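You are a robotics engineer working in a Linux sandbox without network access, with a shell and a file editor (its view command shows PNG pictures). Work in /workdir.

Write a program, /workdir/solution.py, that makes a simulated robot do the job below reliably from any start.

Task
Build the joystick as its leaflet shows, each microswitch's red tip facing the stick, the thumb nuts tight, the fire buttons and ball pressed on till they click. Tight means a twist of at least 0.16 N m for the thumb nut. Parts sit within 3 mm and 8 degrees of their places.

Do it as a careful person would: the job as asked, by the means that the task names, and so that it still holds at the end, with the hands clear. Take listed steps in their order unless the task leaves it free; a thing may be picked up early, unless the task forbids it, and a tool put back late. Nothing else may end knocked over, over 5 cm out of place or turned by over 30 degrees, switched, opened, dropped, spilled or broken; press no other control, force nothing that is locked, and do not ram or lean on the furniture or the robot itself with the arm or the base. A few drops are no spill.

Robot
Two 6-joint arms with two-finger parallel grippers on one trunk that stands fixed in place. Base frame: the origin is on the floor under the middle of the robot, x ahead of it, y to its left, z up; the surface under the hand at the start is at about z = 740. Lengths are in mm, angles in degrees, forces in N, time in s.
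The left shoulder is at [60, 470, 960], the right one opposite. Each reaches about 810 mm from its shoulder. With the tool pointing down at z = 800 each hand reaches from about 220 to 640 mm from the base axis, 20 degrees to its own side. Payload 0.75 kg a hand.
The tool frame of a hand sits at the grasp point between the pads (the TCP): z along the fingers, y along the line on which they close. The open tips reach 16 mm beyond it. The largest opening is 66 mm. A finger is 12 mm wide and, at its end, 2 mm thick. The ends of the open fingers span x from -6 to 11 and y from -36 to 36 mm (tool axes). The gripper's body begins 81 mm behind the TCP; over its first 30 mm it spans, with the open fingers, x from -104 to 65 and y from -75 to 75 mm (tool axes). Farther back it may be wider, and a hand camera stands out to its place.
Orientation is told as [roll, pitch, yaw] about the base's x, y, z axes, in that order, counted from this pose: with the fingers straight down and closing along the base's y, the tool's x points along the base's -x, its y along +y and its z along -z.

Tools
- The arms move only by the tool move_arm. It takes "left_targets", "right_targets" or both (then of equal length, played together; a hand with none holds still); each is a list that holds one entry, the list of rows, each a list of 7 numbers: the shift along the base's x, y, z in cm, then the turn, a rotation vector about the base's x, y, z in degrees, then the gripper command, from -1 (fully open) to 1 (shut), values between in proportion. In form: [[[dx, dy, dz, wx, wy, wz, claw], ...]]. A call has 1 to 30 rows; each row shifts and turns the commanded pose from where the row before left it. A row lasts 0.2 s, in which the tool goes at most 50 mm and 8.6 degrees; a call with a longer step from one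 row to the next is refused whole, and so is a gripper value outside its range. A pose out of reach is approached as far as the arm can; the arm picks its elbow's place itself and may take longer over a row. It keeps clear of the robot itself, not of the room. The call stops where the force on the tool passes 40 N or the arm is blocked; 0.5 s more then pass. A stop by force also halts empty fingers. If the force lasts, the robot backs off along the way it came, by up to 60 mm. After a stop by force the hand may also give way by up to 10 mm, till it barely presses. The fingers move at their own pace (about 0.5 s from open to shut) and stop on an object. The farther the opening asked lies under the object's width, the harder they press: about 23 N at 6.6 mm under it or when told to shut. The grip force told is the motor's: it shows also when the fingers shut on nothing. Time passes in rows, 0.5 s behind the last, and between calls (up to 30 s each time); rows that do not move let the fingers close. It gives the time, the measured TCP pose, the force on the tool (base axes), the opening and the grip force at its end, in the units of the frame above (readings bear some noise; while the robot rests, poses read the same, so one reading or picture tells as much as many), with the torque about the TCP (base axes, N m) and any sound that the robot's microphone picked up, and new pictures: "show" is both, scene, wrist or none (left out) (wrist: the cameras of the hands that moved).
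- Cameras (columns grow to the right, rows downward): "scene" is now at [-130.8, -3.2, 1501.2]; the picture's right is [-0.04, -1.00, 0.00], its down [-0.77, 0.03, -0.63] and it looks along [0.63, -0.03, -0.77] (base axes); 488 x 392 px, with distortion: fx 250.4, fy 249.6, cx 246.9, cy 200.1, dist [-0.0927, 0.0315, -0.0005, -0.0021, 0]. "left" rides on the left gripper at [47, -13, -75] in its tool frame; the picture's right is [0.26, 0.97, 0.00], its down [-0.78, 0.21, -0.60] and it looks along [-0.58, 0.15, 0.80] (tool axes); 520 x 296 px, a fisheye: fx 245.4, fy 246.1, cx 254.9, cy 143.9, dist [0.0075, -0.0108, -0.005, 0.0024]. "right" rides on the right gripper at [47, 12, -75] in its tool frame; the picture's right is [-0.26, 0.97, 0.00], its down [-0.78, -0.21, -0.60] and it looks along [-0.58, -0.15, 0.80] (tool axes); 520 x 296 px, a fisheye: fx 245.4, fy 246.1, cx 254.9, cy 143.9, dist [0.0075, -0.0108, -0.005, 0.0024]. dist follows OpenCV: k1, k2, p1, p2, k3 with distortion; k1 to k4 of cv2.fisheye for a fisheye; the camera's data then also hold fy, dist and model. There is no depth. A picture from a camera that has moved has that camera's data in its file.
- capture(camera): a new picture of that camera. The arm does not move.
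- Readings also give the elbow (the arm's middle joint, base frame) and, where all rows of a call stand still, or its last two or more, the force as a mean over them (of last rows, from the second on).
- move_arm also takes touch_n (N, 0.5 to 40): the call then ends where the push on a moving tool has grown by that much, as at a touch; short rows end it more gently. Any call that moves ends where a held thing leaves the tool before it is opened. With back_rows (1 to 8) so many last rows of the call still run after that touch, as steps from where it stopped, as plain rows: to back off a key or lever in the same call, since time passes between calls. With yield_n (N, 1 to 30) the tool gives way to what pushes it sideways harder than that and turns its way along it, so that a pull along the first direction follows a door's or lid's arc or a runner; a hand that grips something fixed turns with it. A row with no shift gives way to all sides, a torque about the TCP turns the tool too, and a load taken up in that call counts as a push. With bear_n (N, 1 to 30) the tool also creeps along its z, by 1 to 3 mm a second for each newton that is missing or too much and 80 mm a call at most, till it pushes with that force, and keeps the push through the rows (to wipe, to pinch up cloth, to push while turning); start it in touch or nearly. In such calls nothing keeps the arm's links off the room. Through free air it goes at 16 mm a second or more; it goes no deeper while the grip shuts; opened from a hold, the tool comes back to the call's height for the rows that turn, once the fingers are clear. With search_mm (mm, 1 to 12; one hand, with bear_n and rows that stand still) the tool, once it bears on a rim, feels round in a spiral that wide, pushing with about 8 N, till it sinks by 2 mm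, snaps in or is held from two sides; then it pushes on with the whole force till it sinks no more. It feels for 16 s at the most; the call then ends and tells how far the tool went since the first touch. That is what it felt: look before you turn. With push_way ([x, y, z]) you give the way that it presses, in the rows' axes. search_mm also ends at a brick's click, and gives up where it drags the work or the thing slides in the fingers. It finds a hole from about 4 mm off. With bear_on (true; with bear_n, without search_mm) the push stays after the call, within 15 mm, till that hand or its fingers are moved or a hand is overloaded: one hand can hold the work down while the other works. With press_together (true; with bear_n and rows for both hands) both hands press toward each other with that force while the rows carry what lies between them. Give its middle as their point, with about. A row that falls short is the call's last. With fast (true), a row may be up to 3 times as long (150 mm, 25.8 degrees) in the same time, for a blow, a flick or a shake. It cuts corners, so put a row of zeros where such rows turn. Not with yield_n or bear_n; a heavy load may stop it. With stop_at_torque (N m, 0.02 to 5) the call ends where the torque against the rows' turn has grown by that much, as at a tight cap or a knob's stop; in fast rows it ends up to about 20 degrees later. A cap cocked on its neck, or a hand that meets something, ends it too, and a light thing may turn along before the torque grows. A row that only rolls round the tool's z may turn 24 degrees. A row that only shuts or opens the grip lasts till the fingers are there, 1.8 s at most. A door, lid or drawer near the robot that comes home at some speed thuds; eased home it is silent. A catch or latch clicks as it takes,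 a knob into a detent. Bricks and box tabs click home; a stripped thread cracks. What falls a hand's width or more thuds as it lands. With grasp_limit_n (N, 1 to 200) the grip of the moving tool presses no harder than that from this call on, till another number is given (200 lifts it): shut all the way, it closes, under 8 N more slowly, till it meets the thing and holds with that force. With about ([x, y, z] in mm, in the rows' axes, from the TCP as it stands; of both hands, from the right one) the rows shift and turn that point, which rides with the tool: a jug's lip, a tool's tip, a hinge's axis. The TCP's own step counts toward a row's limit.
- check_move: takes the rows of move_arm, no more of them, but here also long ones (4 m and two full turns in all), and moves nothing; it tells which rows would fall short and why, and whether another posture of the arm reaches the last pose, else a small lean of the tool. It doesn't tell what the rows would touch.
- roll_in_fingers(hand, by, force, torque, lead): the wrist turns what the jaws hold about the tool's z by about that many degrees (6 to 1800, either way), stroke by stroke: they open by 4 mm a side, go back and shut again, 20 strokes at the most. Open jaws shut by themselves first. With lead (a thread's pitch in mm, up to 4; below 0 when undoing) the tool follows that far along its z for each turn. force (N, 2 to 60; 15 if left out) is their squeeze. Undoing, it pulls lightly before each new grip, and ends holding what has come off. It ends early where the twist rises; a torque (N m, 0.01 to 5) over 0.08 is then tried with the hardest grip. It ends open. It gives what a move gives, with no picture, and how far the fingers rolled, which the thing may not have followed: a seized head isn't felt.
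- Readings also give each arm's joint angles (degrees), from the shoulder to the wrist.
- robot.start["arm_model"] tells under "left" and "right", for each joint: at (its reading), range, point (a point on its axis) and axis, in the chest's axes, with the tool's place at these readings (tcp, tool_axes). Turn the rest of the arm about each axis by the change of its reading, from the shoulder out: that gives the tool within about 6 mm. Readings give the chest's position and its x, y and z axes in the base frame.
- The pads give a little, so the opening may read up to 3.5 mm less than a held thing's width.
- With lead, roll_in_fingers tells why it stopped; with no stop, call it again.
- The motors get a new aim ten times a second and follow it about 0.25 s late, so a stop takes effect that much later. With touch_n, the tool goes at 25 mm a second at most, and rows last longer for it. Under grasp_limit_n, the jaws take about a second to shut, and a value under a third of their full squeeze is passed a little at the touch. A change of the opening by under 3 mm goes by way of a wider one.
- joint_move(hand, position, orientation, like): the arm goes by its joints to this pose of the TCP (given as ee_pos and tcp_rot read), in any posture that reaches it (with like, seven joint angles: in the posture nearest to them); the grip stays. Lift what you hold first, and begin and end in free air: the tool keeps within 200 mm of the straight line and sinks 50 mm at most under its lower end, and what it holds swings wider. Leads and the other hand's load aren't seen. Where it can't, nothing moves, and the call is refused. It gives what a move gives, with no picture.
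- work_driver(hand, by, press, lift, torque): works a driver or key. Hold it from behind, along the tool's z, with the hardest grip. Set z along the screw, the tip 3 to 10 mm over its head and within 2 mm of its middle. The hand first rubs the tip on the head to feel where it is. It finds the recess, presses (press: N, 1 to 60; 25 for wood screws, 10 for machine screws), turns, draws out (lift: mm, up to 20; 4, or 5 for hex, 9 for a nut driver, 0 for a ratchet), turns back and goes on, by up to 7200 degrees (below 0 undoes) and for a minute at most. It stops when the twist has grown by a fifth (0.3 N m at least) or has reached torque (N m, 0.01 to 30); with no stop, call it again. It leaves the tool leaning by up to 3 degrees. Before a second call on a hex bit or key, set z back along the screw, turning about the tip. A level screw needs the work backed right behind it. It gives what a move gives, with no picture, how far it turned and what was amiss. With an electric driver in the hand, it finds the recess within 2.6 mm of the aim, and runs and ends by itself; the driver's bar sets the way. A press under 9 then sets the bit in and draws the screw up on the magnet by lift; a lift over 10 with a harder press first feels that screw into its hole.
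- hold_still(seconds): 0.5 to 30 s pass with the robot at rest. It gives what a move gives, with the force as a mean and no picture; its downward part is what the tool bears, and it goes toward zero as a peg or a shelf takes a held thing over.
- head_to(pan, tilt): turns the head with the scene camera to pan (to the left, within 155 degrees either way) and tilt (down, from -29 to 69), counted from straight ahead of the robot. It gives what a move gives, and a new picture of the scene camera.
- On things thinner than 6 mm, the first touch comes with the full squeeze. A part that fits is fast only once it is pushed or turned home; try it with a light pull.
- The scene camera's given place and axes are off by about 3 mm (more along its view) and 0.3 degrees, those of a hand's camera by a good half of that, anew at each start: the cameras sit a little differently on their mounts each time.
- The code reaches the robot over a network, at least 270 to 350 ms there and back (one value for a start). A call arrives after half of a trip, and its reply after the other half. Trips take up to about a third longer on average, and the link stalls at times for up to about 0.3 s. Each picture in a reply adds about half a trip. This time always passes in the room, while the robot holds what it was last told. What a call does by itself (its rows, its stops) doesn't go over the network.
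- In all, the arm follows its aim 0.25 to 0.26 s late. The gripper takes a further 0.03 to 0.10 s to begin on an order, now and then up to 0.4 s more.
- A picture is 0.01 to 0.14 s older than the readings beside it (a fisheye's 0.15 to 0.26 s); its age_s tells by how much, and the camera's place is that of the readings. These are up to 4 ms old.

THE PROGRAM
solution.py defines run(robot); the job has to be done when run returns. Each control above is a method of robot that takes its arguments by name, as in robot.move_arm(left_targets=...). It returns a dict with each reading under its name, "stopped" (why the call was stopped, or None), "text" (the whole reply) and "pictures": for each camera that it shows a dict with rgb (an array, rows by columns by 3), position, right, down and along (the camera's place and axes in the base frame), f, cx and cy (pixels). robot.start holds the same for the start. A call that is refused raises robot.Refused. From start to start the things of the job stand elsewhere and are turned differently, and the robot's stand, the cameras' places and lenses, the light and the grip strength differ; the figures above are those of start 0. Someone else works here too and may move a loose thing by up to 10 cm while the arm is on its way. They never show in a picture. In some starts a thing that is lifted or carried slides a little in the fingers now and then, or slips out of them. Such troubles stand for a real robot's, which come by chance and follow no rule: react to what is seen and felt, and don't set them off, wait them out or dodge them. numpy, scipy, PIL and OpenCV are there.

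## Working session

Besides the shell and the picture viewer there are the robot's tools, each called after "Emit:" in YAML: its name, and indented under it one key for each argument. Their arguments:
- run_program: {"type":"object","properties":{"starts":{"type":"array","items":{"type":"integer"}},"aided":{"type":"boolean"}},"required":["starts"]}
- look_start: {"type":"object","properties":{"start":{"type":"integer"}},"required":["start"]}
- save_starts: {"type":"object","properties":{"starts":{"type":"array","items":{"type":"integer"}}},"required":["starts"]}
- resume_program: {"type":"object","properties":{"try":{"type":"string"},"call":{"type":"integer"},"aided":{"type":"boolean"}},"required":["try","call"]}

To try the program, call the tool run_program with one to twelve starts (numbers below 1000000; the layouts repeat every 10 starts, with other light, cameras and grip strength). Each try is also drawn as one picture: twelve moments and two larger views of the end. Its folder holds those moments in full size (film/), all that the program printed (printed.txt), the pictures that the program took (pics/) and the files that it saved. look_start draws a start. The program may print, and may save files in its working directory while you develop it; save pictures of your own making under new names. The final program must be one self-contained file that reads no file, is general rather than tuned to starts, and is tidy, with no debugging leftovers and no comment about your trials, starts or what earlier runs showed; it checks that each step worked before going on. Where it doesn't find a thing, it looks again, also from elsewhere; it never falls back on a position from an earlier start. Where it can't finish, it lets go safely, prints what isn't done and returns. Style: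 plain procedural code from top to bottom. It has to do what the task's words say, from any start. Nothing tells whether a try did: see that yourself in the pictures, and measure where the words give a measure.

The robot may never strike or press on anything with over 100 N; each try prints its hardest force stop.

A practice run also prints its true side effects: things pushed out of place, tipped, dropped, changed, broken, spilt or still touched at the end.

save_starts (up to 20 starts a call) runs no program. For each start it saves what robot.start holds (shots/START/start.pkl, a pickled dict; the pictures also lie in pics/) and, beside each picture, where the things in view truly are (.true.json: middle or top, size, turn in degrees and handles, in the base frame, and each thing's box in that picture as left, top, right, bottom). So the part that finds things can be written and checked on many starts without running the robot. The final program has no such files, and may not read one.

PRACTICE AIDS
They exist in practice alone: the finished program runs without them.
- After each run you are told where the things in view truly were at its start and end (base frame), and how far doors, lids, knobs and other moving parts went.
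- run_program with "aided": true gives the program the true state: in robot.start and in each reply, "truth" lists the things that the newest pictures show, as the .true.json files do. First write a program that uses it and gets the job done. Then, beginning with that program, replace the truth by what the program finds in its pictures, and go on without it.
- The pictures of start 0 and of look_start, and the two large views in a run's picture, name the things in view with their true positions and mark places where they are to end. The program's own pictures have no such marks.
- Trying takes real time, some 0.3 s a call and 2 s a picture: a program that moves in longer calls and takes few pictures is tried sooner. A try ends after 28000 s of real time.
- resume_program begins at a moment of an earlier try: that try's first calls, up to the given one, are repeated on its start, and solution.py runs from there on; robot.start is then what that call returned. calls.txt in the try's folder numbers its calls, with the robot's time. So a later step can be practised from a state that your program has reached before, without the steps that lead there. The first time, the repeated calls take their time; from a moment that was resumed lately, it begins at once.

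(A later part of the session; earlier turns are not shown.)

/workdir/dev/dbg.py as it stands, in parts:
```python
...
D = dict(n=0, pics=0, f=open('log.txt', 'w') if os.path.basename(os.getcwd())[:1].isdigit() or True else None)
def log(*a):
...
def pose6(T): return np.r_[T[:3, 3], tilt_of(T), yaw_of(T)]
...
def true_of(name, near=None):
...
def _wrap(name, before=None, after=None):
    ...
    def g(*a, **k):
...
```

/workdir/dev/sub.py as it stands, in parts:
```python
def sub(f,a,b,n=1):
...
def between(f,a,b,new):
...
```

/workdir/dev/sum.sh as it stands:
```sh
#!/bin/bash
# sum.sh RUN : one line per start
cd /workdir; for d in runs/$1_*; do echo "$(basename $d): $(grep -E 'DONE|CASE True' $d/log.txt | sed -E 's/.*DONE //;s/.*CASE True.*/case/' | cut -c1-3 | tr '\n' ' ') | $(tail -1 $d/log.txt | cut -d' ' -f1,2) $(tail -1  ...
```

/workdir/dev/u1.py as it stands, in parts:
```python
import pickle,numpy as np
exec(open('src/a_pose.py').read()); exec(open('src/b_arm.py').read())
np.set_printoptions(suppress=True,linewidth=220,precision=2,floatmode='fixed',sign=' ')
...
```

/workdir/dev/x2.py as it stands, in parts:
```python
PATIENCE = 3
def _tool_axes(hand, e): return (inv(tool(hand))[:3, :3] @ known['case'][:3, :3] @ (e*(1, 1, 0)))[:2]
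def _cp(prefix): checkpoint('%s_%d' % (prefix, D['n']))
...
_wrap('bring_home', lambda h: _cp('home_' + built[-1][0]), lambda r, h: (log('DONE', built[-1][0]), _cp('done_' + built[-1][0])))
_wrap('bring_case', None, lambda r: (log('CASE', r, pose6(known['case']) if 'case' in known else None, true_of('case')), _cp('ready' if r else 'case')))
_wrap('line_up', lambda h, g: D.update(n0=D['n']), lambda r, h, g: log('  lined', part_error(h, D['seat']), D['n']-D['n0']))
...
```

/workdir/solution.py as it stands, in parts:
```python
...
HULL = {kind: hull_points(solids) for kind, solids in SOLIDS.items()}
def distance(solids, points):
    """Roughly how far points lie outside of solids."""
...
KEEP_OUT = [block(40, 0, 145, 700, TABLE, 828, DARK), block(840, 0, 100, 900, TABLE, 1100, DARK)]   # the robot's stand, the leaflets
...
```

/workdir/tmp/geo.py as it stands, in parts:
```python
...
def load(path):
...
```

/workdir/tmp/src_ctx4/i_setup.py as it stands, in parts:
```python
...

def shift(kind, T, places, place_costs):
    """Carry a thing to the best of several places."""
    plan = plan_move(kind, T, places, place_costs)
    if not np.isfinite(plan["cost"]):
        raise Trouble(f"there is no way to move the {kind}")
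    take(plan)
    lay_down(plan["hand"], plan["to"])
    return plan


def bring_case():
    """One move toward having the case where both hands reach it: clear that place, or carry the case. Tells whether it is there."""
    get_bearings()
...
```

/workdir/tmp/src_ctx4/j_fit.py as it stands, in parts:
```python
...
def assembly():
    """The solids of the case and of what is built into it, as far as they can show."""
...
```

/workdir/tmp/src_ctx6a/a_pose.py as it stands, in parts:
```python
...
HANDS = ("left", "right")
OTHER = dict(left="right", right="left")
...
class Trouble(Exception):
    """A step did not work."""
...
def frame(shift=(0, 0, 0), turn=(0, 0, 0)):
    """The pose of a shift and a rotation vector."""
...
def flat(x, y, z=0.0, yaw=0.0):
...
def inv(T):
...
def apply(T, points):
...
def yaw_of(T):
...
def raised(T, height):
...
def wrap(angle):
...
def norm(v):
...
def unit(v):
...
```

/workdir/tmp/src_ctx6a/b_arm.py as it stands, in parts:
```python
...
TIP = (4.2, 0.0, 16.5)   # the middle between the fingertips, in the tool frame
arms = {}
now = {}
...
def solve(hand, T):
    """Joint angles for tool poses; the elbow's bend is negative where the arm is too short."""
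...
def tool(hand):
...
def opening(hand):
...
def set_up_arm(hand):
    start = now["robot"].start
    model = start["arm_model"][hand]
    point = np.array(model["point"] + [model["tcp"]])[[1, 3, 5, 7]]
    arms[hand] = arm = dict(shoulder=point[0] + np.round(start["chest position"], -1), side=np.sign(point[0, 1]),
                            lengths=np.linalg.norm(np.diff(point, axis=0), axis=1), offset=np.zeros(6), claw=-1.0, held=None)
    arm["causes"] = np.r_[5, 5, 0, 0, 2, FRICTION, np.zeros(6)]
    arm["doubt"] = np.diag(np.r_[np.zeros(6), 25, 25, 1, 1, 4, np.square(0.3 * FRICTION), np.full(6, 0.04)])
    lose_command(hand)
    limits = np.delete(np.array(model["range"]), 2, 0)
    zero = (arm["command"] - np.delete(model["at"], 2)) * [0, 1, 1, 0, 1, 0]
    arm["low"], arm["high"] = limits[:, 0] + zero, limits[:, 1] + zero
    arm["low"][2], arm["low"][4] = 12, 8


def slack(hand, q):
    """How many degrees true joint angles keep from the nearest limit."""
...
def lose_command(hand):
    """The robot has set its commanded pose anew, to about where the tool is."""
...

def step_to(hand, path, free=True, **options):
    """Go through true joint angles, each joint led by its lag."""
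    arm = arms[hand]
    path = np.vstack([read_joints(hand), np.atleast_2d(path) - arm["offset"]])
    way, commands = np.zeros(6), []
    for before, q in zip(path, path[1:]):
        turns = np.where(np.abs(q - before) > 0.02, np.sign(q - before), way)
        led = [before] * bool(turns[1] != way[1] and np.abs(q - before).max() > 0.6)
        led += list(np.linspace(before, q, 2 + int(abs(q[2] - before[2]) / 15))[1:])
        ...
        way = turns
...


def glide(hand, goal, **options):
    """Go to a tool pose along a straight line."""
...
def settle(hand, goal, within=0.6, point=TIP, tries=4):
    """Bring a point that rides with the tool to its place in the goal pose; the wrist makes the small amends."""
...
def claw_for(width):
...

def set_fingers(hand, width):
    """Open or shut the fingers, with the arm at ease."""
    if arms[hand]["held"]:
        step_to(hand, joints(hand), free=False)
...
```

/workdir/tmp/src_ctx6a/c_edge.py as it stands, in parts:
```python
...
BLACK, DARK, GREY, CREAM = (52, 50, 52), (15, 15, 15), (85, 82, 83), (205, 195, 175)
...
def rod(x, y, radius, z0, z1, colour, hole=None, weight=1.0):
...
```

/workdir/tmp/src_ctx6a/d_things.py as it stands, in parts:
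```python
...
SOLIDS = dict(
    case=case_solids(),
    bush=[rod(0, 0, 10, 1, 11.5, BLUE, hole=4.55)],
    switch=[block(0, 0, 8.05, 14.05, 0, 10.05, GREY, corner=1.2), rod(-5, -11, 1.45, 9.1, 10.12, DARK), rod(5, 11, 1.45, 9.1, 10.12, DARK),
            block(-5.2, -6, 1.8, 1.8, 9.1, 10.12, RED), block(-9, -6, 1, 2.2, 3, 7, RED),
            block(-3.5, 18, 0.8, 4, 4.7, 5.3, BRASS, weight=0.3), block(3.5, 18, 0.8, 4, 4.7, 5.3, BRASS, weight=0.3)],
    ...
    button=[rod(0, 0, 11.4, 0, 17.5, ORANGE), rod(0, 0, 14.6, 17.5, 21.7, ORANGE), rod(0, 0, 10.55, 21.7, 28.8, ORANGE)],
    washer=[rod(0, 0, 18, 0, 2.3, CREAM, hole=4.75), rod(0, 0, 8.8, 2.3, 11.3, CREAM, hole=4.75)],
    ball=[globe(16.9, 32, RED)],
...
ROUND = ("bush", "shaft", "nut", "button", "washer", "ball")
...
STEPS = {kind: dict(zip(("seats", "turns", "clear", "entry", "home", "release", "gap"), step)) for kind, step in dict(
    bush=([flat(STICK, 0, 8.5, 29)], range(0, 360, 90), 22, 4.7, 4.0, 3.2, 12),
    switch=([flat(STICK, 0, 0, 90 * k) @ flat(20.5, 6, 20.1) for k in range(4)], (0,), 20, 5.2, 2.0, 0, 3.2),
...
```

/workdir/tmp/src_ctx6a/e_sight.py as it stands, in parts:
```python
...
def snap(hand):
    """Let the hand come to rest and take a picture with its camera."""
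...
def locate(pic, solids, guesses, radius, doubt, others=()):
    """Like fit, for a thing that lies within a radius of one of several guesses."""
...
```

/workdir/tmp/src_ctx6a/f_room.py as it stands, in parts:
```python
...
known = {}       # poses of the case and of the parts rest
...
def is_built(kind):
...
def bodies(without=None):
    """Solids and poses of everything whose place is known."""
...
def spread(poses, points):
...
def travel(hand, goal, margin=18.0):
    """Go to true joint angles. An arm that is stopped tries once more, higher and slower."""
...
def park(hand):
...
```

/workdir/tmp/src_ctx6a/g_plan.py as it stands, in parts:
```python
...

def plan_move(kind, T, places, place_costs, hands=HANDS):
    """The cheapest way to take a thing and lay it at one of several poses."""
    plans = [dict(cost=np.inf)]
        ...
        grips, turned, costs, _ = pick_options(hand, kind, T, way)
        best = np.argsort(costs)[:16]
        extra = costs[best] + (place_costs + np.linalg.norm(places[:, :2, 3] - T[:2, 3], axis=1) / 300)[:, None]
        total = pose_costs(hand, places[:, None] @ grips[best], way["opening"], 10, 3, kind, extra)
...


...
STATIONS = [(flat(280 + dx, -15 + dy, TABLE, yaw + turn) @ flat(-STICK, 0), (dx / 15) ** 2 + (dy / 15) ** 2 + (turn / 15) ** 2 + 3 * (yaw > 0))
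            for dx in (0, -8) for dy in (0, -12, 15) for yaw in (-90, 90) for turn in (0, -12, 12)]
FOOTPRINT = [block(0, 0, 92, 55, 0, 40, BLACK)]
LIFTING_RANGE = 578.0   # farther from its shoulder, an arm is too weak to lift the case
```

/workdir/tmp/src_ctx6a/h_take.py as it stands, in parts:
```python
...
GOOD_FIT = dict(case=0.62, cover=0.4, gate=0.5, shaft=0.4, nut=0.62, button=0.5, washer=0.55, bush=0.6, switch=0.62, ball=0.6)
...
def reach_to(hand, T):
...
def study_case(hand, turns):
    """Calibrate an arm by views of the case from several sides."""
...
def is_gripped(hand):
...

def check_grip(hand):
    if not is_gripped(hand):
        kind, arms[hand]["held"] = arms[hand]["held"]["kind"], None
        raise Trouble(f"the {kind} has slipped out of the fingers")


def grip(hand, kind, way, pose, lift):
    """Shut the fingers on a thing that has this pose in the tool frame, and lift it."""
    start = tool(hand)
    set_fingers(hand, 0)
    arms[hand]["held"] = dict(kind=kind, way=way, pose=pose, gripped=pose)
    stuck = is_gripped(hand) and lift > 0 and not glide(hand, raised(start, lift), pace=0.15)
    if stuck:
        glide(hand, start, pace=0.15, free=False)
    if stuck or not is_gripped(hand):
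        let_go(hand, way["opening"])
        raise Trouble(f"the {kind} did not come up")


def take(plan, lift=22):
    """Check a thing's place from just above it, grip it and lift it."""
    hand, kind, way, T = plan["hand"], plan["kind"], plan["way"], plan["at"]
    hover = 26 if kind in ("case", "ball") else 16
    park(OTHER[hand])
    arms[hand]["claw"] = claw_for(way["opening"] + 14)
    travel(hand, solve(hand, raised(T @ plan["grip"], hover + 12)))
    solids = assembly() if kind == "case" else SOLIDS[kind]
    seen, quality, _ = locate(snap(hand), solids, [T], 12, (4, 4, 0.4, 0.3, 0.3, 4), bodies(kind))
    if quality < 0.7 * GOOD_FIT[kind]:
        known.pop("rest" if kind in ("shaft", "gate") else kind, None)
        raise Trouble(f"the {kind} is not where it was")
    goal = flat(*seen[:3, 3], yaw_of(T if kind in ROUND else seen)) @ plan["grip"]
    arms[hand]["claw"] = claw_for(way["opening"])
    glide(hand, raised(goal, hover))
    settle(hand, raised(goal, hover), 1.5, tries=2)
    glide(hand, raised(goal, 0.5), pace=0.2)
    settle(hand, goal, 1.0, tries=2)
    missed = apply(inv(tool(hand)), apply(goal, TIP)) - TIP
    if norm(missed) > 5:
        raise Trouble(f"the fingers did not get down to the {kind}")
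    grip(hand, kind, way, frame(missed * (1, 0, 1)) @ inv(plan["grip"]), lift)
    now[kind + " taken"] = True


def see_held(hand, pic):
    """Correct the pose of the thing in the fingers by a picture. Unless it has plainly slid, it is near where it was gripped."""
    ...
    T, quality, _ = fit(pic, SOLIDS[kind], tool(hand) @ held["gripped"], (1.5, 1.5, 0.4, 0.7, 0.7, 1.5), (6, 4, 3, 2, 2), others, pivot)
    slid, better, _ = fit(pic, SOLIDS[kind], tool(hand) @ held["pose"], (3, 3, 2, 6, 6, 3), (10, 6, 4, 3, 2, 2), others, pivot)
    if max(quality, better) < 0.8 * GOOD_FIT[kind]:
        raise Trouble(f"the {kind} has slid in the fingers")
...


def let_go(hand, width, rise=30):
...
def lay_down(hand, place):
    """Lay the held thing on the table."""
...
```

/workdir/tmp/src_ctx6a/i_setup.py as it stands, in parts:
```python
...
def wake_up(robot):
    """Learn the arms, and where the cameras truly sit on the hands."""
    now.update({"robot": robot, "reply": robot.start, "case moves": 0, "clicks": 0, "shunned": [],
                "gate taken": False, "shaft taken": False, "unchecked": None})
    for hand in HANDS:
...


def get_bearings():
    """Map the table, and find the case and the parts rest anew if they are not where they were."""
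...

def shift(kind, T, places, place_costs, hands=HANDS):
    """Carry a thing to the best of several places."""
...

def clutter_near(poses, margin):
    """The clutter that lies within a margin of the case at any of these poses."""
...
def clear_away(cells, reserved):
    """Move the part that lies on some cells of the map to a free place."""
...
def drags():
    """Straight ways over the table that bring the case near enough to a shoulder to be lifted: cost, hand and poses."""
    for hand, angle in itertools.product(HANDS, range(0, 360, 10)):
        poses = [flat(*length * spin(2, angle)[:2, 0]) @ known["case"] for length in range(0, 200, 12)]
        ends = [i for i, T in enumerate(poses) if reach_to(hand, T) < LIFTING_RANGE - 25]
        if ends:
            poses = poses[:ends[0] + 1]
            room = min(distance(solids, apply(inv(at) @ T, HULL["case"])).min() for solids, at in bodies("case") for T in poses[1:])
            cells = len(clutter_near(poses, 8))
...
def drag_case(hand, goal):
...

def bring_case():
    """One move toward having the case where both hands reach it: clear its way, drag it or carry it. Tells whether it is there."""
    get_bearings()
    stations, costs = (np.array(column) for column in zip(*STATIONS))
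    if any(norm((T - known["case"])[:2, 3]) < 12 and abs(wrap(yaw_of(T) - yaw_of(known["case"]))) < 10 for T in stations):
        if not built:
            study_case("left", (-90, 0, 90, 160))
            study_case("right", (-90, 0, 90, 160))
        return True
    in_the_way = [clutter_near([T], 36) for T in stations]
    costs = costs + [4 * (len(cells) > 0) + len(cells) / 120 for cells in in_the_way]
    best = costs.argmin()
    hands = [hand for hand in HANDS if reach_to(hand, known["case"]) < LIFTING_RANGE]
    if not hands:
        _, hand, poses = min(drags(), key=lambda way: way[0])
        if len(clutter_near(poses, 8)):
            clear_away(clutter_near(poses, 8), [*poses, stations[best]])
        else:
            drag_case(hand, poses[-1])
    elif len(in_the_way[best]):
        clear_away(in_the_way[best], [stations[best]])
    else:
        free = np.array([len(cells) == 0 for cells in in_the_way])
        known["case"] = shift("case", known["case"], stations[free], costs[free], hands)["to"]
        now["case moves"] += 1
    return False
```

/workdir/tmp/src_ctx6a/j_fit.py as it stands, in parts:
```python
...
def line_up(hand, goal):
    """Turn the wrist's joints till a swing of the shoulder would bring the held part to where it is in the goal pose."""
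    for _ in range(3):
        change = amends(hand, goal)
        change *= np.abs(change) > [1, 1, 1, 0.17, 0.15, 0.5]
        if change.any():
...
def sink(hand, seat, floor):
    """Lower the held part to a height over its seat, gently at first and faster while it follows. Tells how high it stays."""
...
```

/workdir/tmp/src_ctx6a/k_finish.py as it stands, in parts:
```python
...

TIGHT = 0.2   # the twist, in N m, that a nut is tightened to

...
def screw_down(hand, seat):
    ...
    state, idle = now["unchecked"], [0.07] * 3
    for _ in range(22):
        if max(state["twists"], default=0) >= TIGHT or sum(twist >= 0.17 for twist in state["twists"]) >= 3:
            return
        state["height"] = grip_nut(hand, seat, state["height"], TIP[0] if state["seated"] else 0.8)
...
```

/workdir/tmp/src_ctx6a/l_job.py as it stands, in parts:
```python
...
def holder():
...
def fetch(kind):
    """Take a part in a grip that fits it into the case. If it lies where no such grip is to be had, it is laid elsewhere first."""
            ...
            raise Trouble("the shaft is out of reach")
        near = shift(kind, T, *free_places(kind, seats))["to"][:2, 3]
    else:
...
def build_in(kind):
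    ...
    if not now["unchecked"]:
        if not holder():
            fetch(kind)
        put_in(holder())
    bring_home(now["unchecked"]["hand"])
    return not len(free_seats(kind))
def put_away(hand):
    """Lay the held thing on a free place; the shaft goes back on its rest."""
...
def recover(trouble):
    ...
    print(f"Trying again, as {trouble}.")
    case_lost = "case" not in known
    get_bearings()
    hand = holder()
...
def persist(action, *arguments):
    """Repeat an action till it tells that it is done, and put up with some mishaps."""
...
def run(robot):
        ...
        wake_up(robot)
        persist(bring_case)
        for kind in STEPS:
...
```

```bash
cd /workdir/dev; python3 - <<'P'
from sub import *
sub('src/d_things.py','washer=[rod(0, 0, 18, 0, 2.3, CREAM, hole=4.75), rod(0, 0, 8.8, 2.3, 11.3, CREAM, hole=4.75)]','washer=[rod(0, 0, 18, 0, 2.5, CREAM, hole=4.95), rod(0, 0, 8.7, 2.5, 11.7, CREAM, hole=4.95)]')
sub('src/d_things.py','22, 4.7, 4.0, 3.2, 12)','22, 4.7, 3.3, 0.8, 12)')
sub('src/b_arm.py','''            lose_command(hand)
            return False
    return True


def lag_terms''','''            lose_command(hand)
            if arm["held"] and "left the tool" in str(reply["stopped"]):
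                lose_thing(hand)
            return False
    return True


def lag_terms''')
sub('src/b_arm.py','''def step_to(''','''def lose_thing(hand):
    kind, arms[hand]["held"] = arms[hand]["held"]["kind"], None
    raise Trouble(f"the {kind} has slipped out of the fingers")


def step_to(''')
between('src/h_take.py','def check_grip','def see_held','''def check_grip(hand):
    if not is_gripped(hand):
        lose_thing(hand)


def grip(hand, kind, way, pose, lift):
    """Shut the fingers on a thing that has this pose in the tool frame, and lift it."""
    start = tool(hand)
    set_fingers(hand, 0)
    arms[hand]["held"] = dict(kind=kind, way=way, pose=pose, gripped=pose)
    if is_gripped(hand) and lift:
        glide(hand, raised(start, lift), pace=0.15)
    if not is_gripped(hand) or (lift and tool(hand)[2, 3] < start[2, 3] + lift / 3):
        if kind == "case" and is_gripped(hand):
            now["lifting range"] = reach_to(hand, start @ pose) - 15
        glide(hand, start, pace=0.15, free=False)
        let_go(hand, way["opening"])
        raise Trouble(f"the {kind} did not come up")


def take(plan, lift=22):
    """Check a thing's place from just above it, grip it and lift it."""
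    hand, kind, way, T = plan["hand"], plan["kind"], plan["way"], plan["at"]
    hover = 26 if kind in ("case", "ball") else 16
    view = raised(T @ plan["grip"], hover + 12)
    view[:2, 3] += 1.6 * max(inv(plan["grip"])[0, 3] - 15, 0) * unit(view[:2, 0])   # the thing's foot is in the picture
    park(OTHER[hand])
    arms[hand]["claw"] = claw_for(way["opening"] + 14)
    travel(hand, solve(hand, view))
    solids = assembly() if kind == "case" else SOLIDS[kind]
    seen, quality, _ = locate(snap(hand), solids, [T], 12, (4, 4, 0.4, 0.3, 0.3, 4), bodies(kind))
    if quality < 0.7 * GOOD_FIT[kind]:
        known.pop("rest" if kind in ("shaft", "gate") else kind, None)
        raise Trouble(f"the {kind} is not where it was")
    goal = flat(*seen[:3, 3], yaw_of(T if kind in ROUND else seen)) @ plan["grip"]
    arms[hand]["claw"] = claw_for(way["opening"])
    glide(hand, raised(goal, hover))
    settle(hand, raised(goal, hover), 1.5, tries=2)
    glide(hand, raised(goal, 0.5), pace=0.2)
    settle(hand, goal, 1.0, tries=2)
    missed = apply(inv(tool(hand)), apply(goal, TIP)) - TIP
    if norm(missed) > 5:
        raise Trouble(f"the fingers did not get down to the {kind}")
    now[kind + " taken"] = True
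    grip(hand, kind, way, frame(missed * (1, 0, 1)) @ inv(plan["grip"]), lift)


''')
sub('src/h_take.py','''    now[kind + " taken"] = True
    grip(hand, kind, way, frame(missed * (1, 0, 1)) @ inv(plan["grip"]), lift)
''','''    grip(hand, kind, way, frame(missed * (1, 0, 1)) @ inv(plan["grip"]), lift)
    now[kind + " taken"] = True
''')
sub('src/h_take.py','''(3, 3, 2, 6, 6, 3), (10, 6, 4, 3, 2, 2), others, pivot)
    if max(quality, better) < 0.8 * GOOD_FIT[kind]:''','''doubt, (10, 6, 4, 3, 2, 2), others, pivot)
    if max(quality, better) < 0.5 * GOOD_FIT[kind]:''')
sub('src/h_take.py','''    slid, better, _ =''','''    doubt = (3, 3, 0.5 if kind in ("shaft", "washer") else 2, 6, 6, 3)   # their distance shows poorly
    slid, better, _ =''')
sub('src/h_take.py','''    set_fingers(hand, width)
    arms[hand]["held"] = None
    glide(hand, raised(tool(hand), rise), pace=0.3)''','''    """Open the fingers and raise them. Fingers that open against something would take it along, and are eased first."""
    set_fingers(hand, width)
    arms[hand]["held"] = None
    goal = raised(tool(hand), rise)
    for _ in range(4):
        if opening(hand) < min(width, 65) - 2.5:
            set_fingers(hand, opening(hand) - 0.2)
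            glide(hand, raised(tool(hand), 5), pace=0.1, free=False)
            set_fingers(hand, width)
    glide(hand, goal, pace=0.3)''')
sub('src/j_fit.py','''            for _ in range(3):
                if sink(hand, seat, release) < home:''','''            for tries in range(3):
                if sink(hand, seat, release) < home + tries * (entry - home) / 5:''')
sub('src/k_finish.py','TIGHT = 0.2 ','TIGHT = 0.24 ')
sub('src/k_finish.py','''        if max(state["twists"], default=0) >= TIGHT or sum(twist >= 0.17 for twist in state["twists"]) >= 3:
            return''','''        if any(sum(twist >= least for twist in state["twists"]) >= count for least, count in ((TIGHT, 1), (0.2, 2), (0.17, 5))):
            return''')
sub('src/k_finish.py','for _ in range(22):','for _ in range(25):')
# the case
sub('src/g_plan.py','''LIFTING_RANGE = 578.0   # farther from its shoulder, an arm is too weak to lift the case''','''LIFTING_RANGE = 562.0   # with the case or the hand farther from its shoulder, an arm is too weak to lift the case''')
sub('src/g_plan.py','''def plan_move(kind, T, places, place_costs, hands=HANDS):
    """The cheapest way to take a thing and lay it at one of several poses."""''','''def plan_move(kind, T, places, place_costs, hands=HANDS, within=np.inf):
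    """The cheapest way to take a thing, with the hand within a distance of its shoulder, and lay it at one of several poses."""''')
sub('src/g_plan.py','''        best = np.argsort(costs)[:16]
''','''        costs[np.linalg.norm(spread(turned @ grips, [(0, 0, -80)])[:, 0, :2] - arms[hand]["shoulder"][:2], axis=1) > within] = np.inf
        best = np.argsort(costs)[:16]
''')
sub('src/i_setup.py','''"shunned": [],
''','''"shunned": [], "lifting range": LIFTING_RANGE,
''')
between('src/i_setup.py','def shift(','def clutter_near','''def shift(kind, T, places, place_costs):
    """Carry a part to the best of several places, and tell which."""
    plan = plan_move(kind, T, places, place_costs)
    if not np.isfinite(plan["cost"]):
        now["shunned"].append(T[:2, 3])
        raise Trouble(f"there is no way to move the {kind}")
    take(plan)
    lay_down(plan["hand"], plan["to"])
    return plan["to"]


''')
sub('src/l_job.py','seats))["to"][:2, 3]','seats))[:2, 3]')
sub('src/i_setup.py','''bring the case near enough to a shoulder to be lifted: cost''','''bring the case nearer to a shoulder, so that it can be lifted: cost''')
sub('src/i_setup.py','''        ends = [i for i, T in enumerate(poses) if reach_to(hand, T) < LIFTING_RANGE - 25]''','''        ends = [i for i, T in enumerate(poses) if reach_to(hand, T) < min(now["lifting range"], reach_to(hand, poses[0]) - 10) - 35]''')
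between('src/i_setup.py','def bring_case','','''def bring_case():
    """One move toward having the case where both hands reach it: clear its way, drag it or carry it. Tells whether it is there."""
    get_bearings()
    stations, costs = (np.array(column) for column in zip(*STATIONS))
    if min(max(norm((T - known["case"])[:2, 3]), abs(wrap(yaw_of(T) - yaw_of(known["case"])))) for T in stations) < (45 if built else 11):
        return True
    in_the_way = [clutter_near([T], 36) for T in stations]
    costs = costs + [4 * (len(cells) > 0) + len(cells) / 120 for cells in in_the_way]
    best, free = costs.argmin(), np.array([len(cells) == 0 for cells in in_the_way])
    _, hand, poses = min(drags(), key=lambda way: way[0])
    lifters = [lifter for lifter in HANDS if reach_to(lifter, known["case"]) < now["lifting range"]]
    plan = plan_move("case", known["case"], stations[free], costs[free], lifters, now["lifting range"])
    if not free[best]:
        clear_away(in_the_way[best], [stations[best], *poses * (reach_to(hand, poses[0]) > now["lifting range"] - 55)])
    elif np.isfinite(plan["cost"]):
        take(plan)
        lay_down(plan["hand"], plan["to"])
        known["case"] = plan["to"]
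        now["case moves"] += 1
    elif len(clutter_near(poses, 8)):
        clear_away(clutter_near(poses, 8), [*poses, stations[best]])
    else:
        drag_case(hand, poses[-1])
    return False


def get_ready():
    """Have the case where both hands reach it, and calibrate them there."""
    if not bring_case():
        return False
    for hand in HANDS:
        study_case(hand, (-90, 0, 90, 160))
    return True


''')
sub('src/l_job.py','persist(bring_case)','persist(get_ready)')
sub('src/l_job.py','''        if not holder():
            fetch(kind)''','''        if not holder():
            if not is_built("cover") and not bring_case():
                return False
            fetch(kind)''')
sub('src/l_job.py','''    for _ in range(3):
        get_bearings()
        T =''','''    for tries in range(3):
        if tries or is_built("cover"):
            get_bearings()
        T =''')
sub('src/l_job.py','''    case_lost = "case" not in known
''','''    if holder() and arms[holder()]["held"]["kind"] == "case":
        put_away(holder())
    case_lost = "case" not in known
''')
P
cd ..; grep -n "def drag_case" -A10 src/i_setup.py; grep -n "def fetch" -A22 src/l_job.py
```

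```text
81:def drag_case(hand, goal):
82-    plan = plan_move("case", known["case"], goal[None], np.zeros(1), [hand])
83-    if not np.isfinite(plan["cost"]):
84-        raise Trouble("there is no way to move the case")
85-    take(plan, lift=0)
86-    glide(hand, flat(*(goal - known.pop("case"))[:2, 3], 1) @ tool(hand), pace=0.12, free=False)
87-    let_go(hand, plan["way"]["opening"], 45)
88-
89-
90-def bring_case():
91-    """One move toward having the case where both hands reach it: clear its way, drag it or carry it. Tells whether it is there."""
10:def fetch(kind):
11-    """Take a part in a grip that fits it into the case. If it lies where no such grip is to be had, it is laid elsewhere first."""
12-    seats, near = free_seats(kind), (300, 0)
13-    for tries in range(3):
14-        if tries or is_built("cover"):
15-            get_bearings()
16-        T = known["rest"] @ SHAFT_ON_REST if kind == "shaft" else find(kind, near)
17-        plan = plan_direct(kind, T, seats)
18-        if plan["cost"] < (np.inf if kind == "shaft" else 7):
19-            break
20-        if kind == "shaft":
21-            raise Trouble("the shaft is out of reach")
22-        near = shift(kind, T, *free_places(kind, seats))[:2, 3]
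23-    else:
24-        raise Trouble(f"there is no way to fit the {kind}")
25-    if kind == "cover":   # it will hide the case, which is therefore looked at now, from the same posture
26-        park(OTHER[plan["hand"]])
27-        travel(plan["hand"], solve(plan["hand"], raised(known["case"] @ seats[0], 18) @ plan["grip"]))
28-        see_case(plan["hand"], snap(plan["hand"]), seats[0])
29-    take(plan)
30-
31-
32-def put_in(hand):
```

```bash
cd /workdir/dev; python3 - <<'P'
from sub import *
sub('src/i_setup.py','''            room = min(distance(solids, apply(inv(at) @ T, HULL["case"])).min() for solids, at in bodies("case") for T in poses[1:])''','''            things = bodies("case") + [(KEEP_OUT, np.eye(4))]
            room = min(distance(solids, apply(inv(at) @ T, HULL["case"])).min() for solids, at in things for T in poses[1:])''')
sub('dev/x2.py','PATIENCE = 3','PATIENCE = 4')
sub('dev/x2.py',"""_wrap('bring_case', None, lambda r: (log('CASE', r, pose6(known['case']) if 'case' in known else None, true_of('case')), _cp('ready' if r else 'case')))""","""_wrap('get_ready', None, lambda r: (log('CASE', r, pose6(known['case']) if 'case' in known else None, true_of('case')), _cp('ready' if r else 'case')))
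_wrap('lose_thing', lambda h: (log('LOST', arms[h]['held']['kind'], 'at', (tool(h) @ arms[h]['held']['pose'])[:3, 3]), D.update(lost=arms[h]['held']['kind'])))
_wrap('read_table', None, lambda r: 'lost' in D and log('LANDED', true_of(D.pop('lost'))))
_wrap('let_go', lambda h, *a: D.update(n0=D['n']), lambda r, h, *a: D['n'] - D['n0'] > 4 and log('WEDGED', D['n'] - D['n0']))""")
sub('dev/sum.sh','TROUBLE|Error','TROUBLE|LANDED|WEDGED|TAKE BACK|Error')
P
cd ..; ./build.sh dev/dbg.py dev/x2.py; python3 -m pyflakes solution.py 2>/dev/null | head; python3 -c "import solution"; cat > dev/offl.py <<'P'
"""offl.py : replay bring_case decisions from saved checkpoints"""
from lib import *
import time
for d in sorted(glob.glob('/workdir/runs/037_start[1479]')):
  for f in sorted(glob.glob(d+'/cp_case_*'),key=lambda f:int(f.split('_')[-1][:-4])):
    s=pickle.load(open(f,'rb')); arms.update(s['arms']); now.clear(); now.update(s['now']); known.clear(); known.update(s['known']); now['lifting range']=LIFTING_RANGE
    if 'case' not in known: continue
    get_bearings=lambda:None
    clear_away=lambda c,r:print('   clear',c.mean(0),len(r)); drag_case=lambda h,g:print('   drag',h,g[:2,3]); take=lambda p:print('   lift',p['hand'],solve(p['hand'],p['at']@p['grip'])); lay_down=lambda h,p:None
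    t=time.time(); print(f[14:],known['case'][:2,3]); bring_case(); print('   %.1fs'%(time.time()-t))
P
cd dev; python3 offl.py | tr '\n' ' ' | sed 's/037/\n037/g' | sed -E 's/ +/ /g'
```

```text
037_start1/cp_case_45.pkl [565.36 -69.43] Traceback (most recent call last):
  File "/workdir/src/b_arm.py", line 106, in call
    reply = getattr(now["robot"], name)(**arguments)
                    ~~~^^^^^^^^^
KeyError: 'robot'

During handling of the above exception, another exception occurred:

Traceback (most recent call last):
  File "/workdir/dev/offl.py", line 10, in <module>
    t=time.time(); print(f[14:],known['case'][:2,3]); bring_case(); print('   %.1fs'%(time.time()-t))
                                                      ~~~~~~~~~~^^
  File "/workdir/src/i_setup.py", line 93, in bring_case
    get_bearings()
    ~~~~~~~~~~~~^^
  File "/workdir/src/i_setup.py", line 22, in get_bearings
    survey()
    ~~~~~~^^
  File "/workdir/src/f_room.py", line 164, in survey
    park(hand)
    ~~~~^^^^^^
  File "/workdir/src/f_room.py", line 143, in park
    travel(hand, parking(hand))
    ~~~~~~^^^^^^^^^^^^^^^^^^^^^
  File "/workdir/src/f_room.py", line 132, in travel
    if not (step_to(hand, route(hand, goal, margin), pace=0.6 if arms[hand]["held"] else 1.0)
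            ~~~~~~~^^^^^^^^^^^^^^^^^^^^^^^^^^^^^^^^^^^^^^^^^^^^^^^^^^^^^^^^^^^^^^^^^^^^^^^^^^
  File "/workdir/src/b_arm.py", line 179, in step_to
    if not drive(hand, commands + commands[-1:], **options):
           ~~~~~^^^^^^^^^^^^^^^^^^^^^^^^^^^^^^^^^^^^^^^^^^^
  File "/workdir/src/b_arm.py", line 129, in drive
    reply = call("move_arm", **{hand + "_targets": [rows[first:first + 30]]}, **options)
  File "/workdir/src/b_arm.py", line 107, in call
    except now["robot"].Refused as refusal:
           ~~~^^^^^^^^^
KeyError: 'robot'
```

```bash
cd /workdir/dev; sed -i 's/^from lib import \*/import lib; from lib import */; s/    get_bearings=lambda:None/    lib.get_bearings=lambda:None/; s/    clear_away=lambda/    lib.clear_away=lambda/; s/; drag_case=lambda/; lib.drag_case=lambda/; s/; take=lambda/; lib.take=lambda/; s/; lay_down=lambda/; lib.lay_down=lambda/' offl.py; python3 offl.py | tr '\n' ' ' | sed 's/037/\n037/g' | sed -E 's/ +/ /g'
```

```text
037_start1/cp_case_45.pkl [565.36 -69.43] clear [ 501.32 -132.83] 15 0.3s 
037_start1/cp_case_62.pkl [565.36 -69.43] clear [ 452.52 -170.57] 13 0.4s 
037_start1/cp_case_81.pkl [565.36 -69.43] drag right [ 461.43 -129.43] 0.5s 
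037_start1/cp_case_115.pkl [280. -33.] 0.0s 
037_start4/cp_case_54.pkl [550.09 -65.3 ] clear [413.5 -6.39] 12 0.4s 
037_start9/cp_case_73.pkl [457.62 89.51] clear [314.06 -38.28] 14 0.4s 
037_start9/cp_case_90.pkl [457.62 89.51] lift left [-42.38 -29.28 56.91 7.12 68.63 134.59] 0.7s 
037_start9/cp_case_107.pkl [280. -33.] 0.0s 
```

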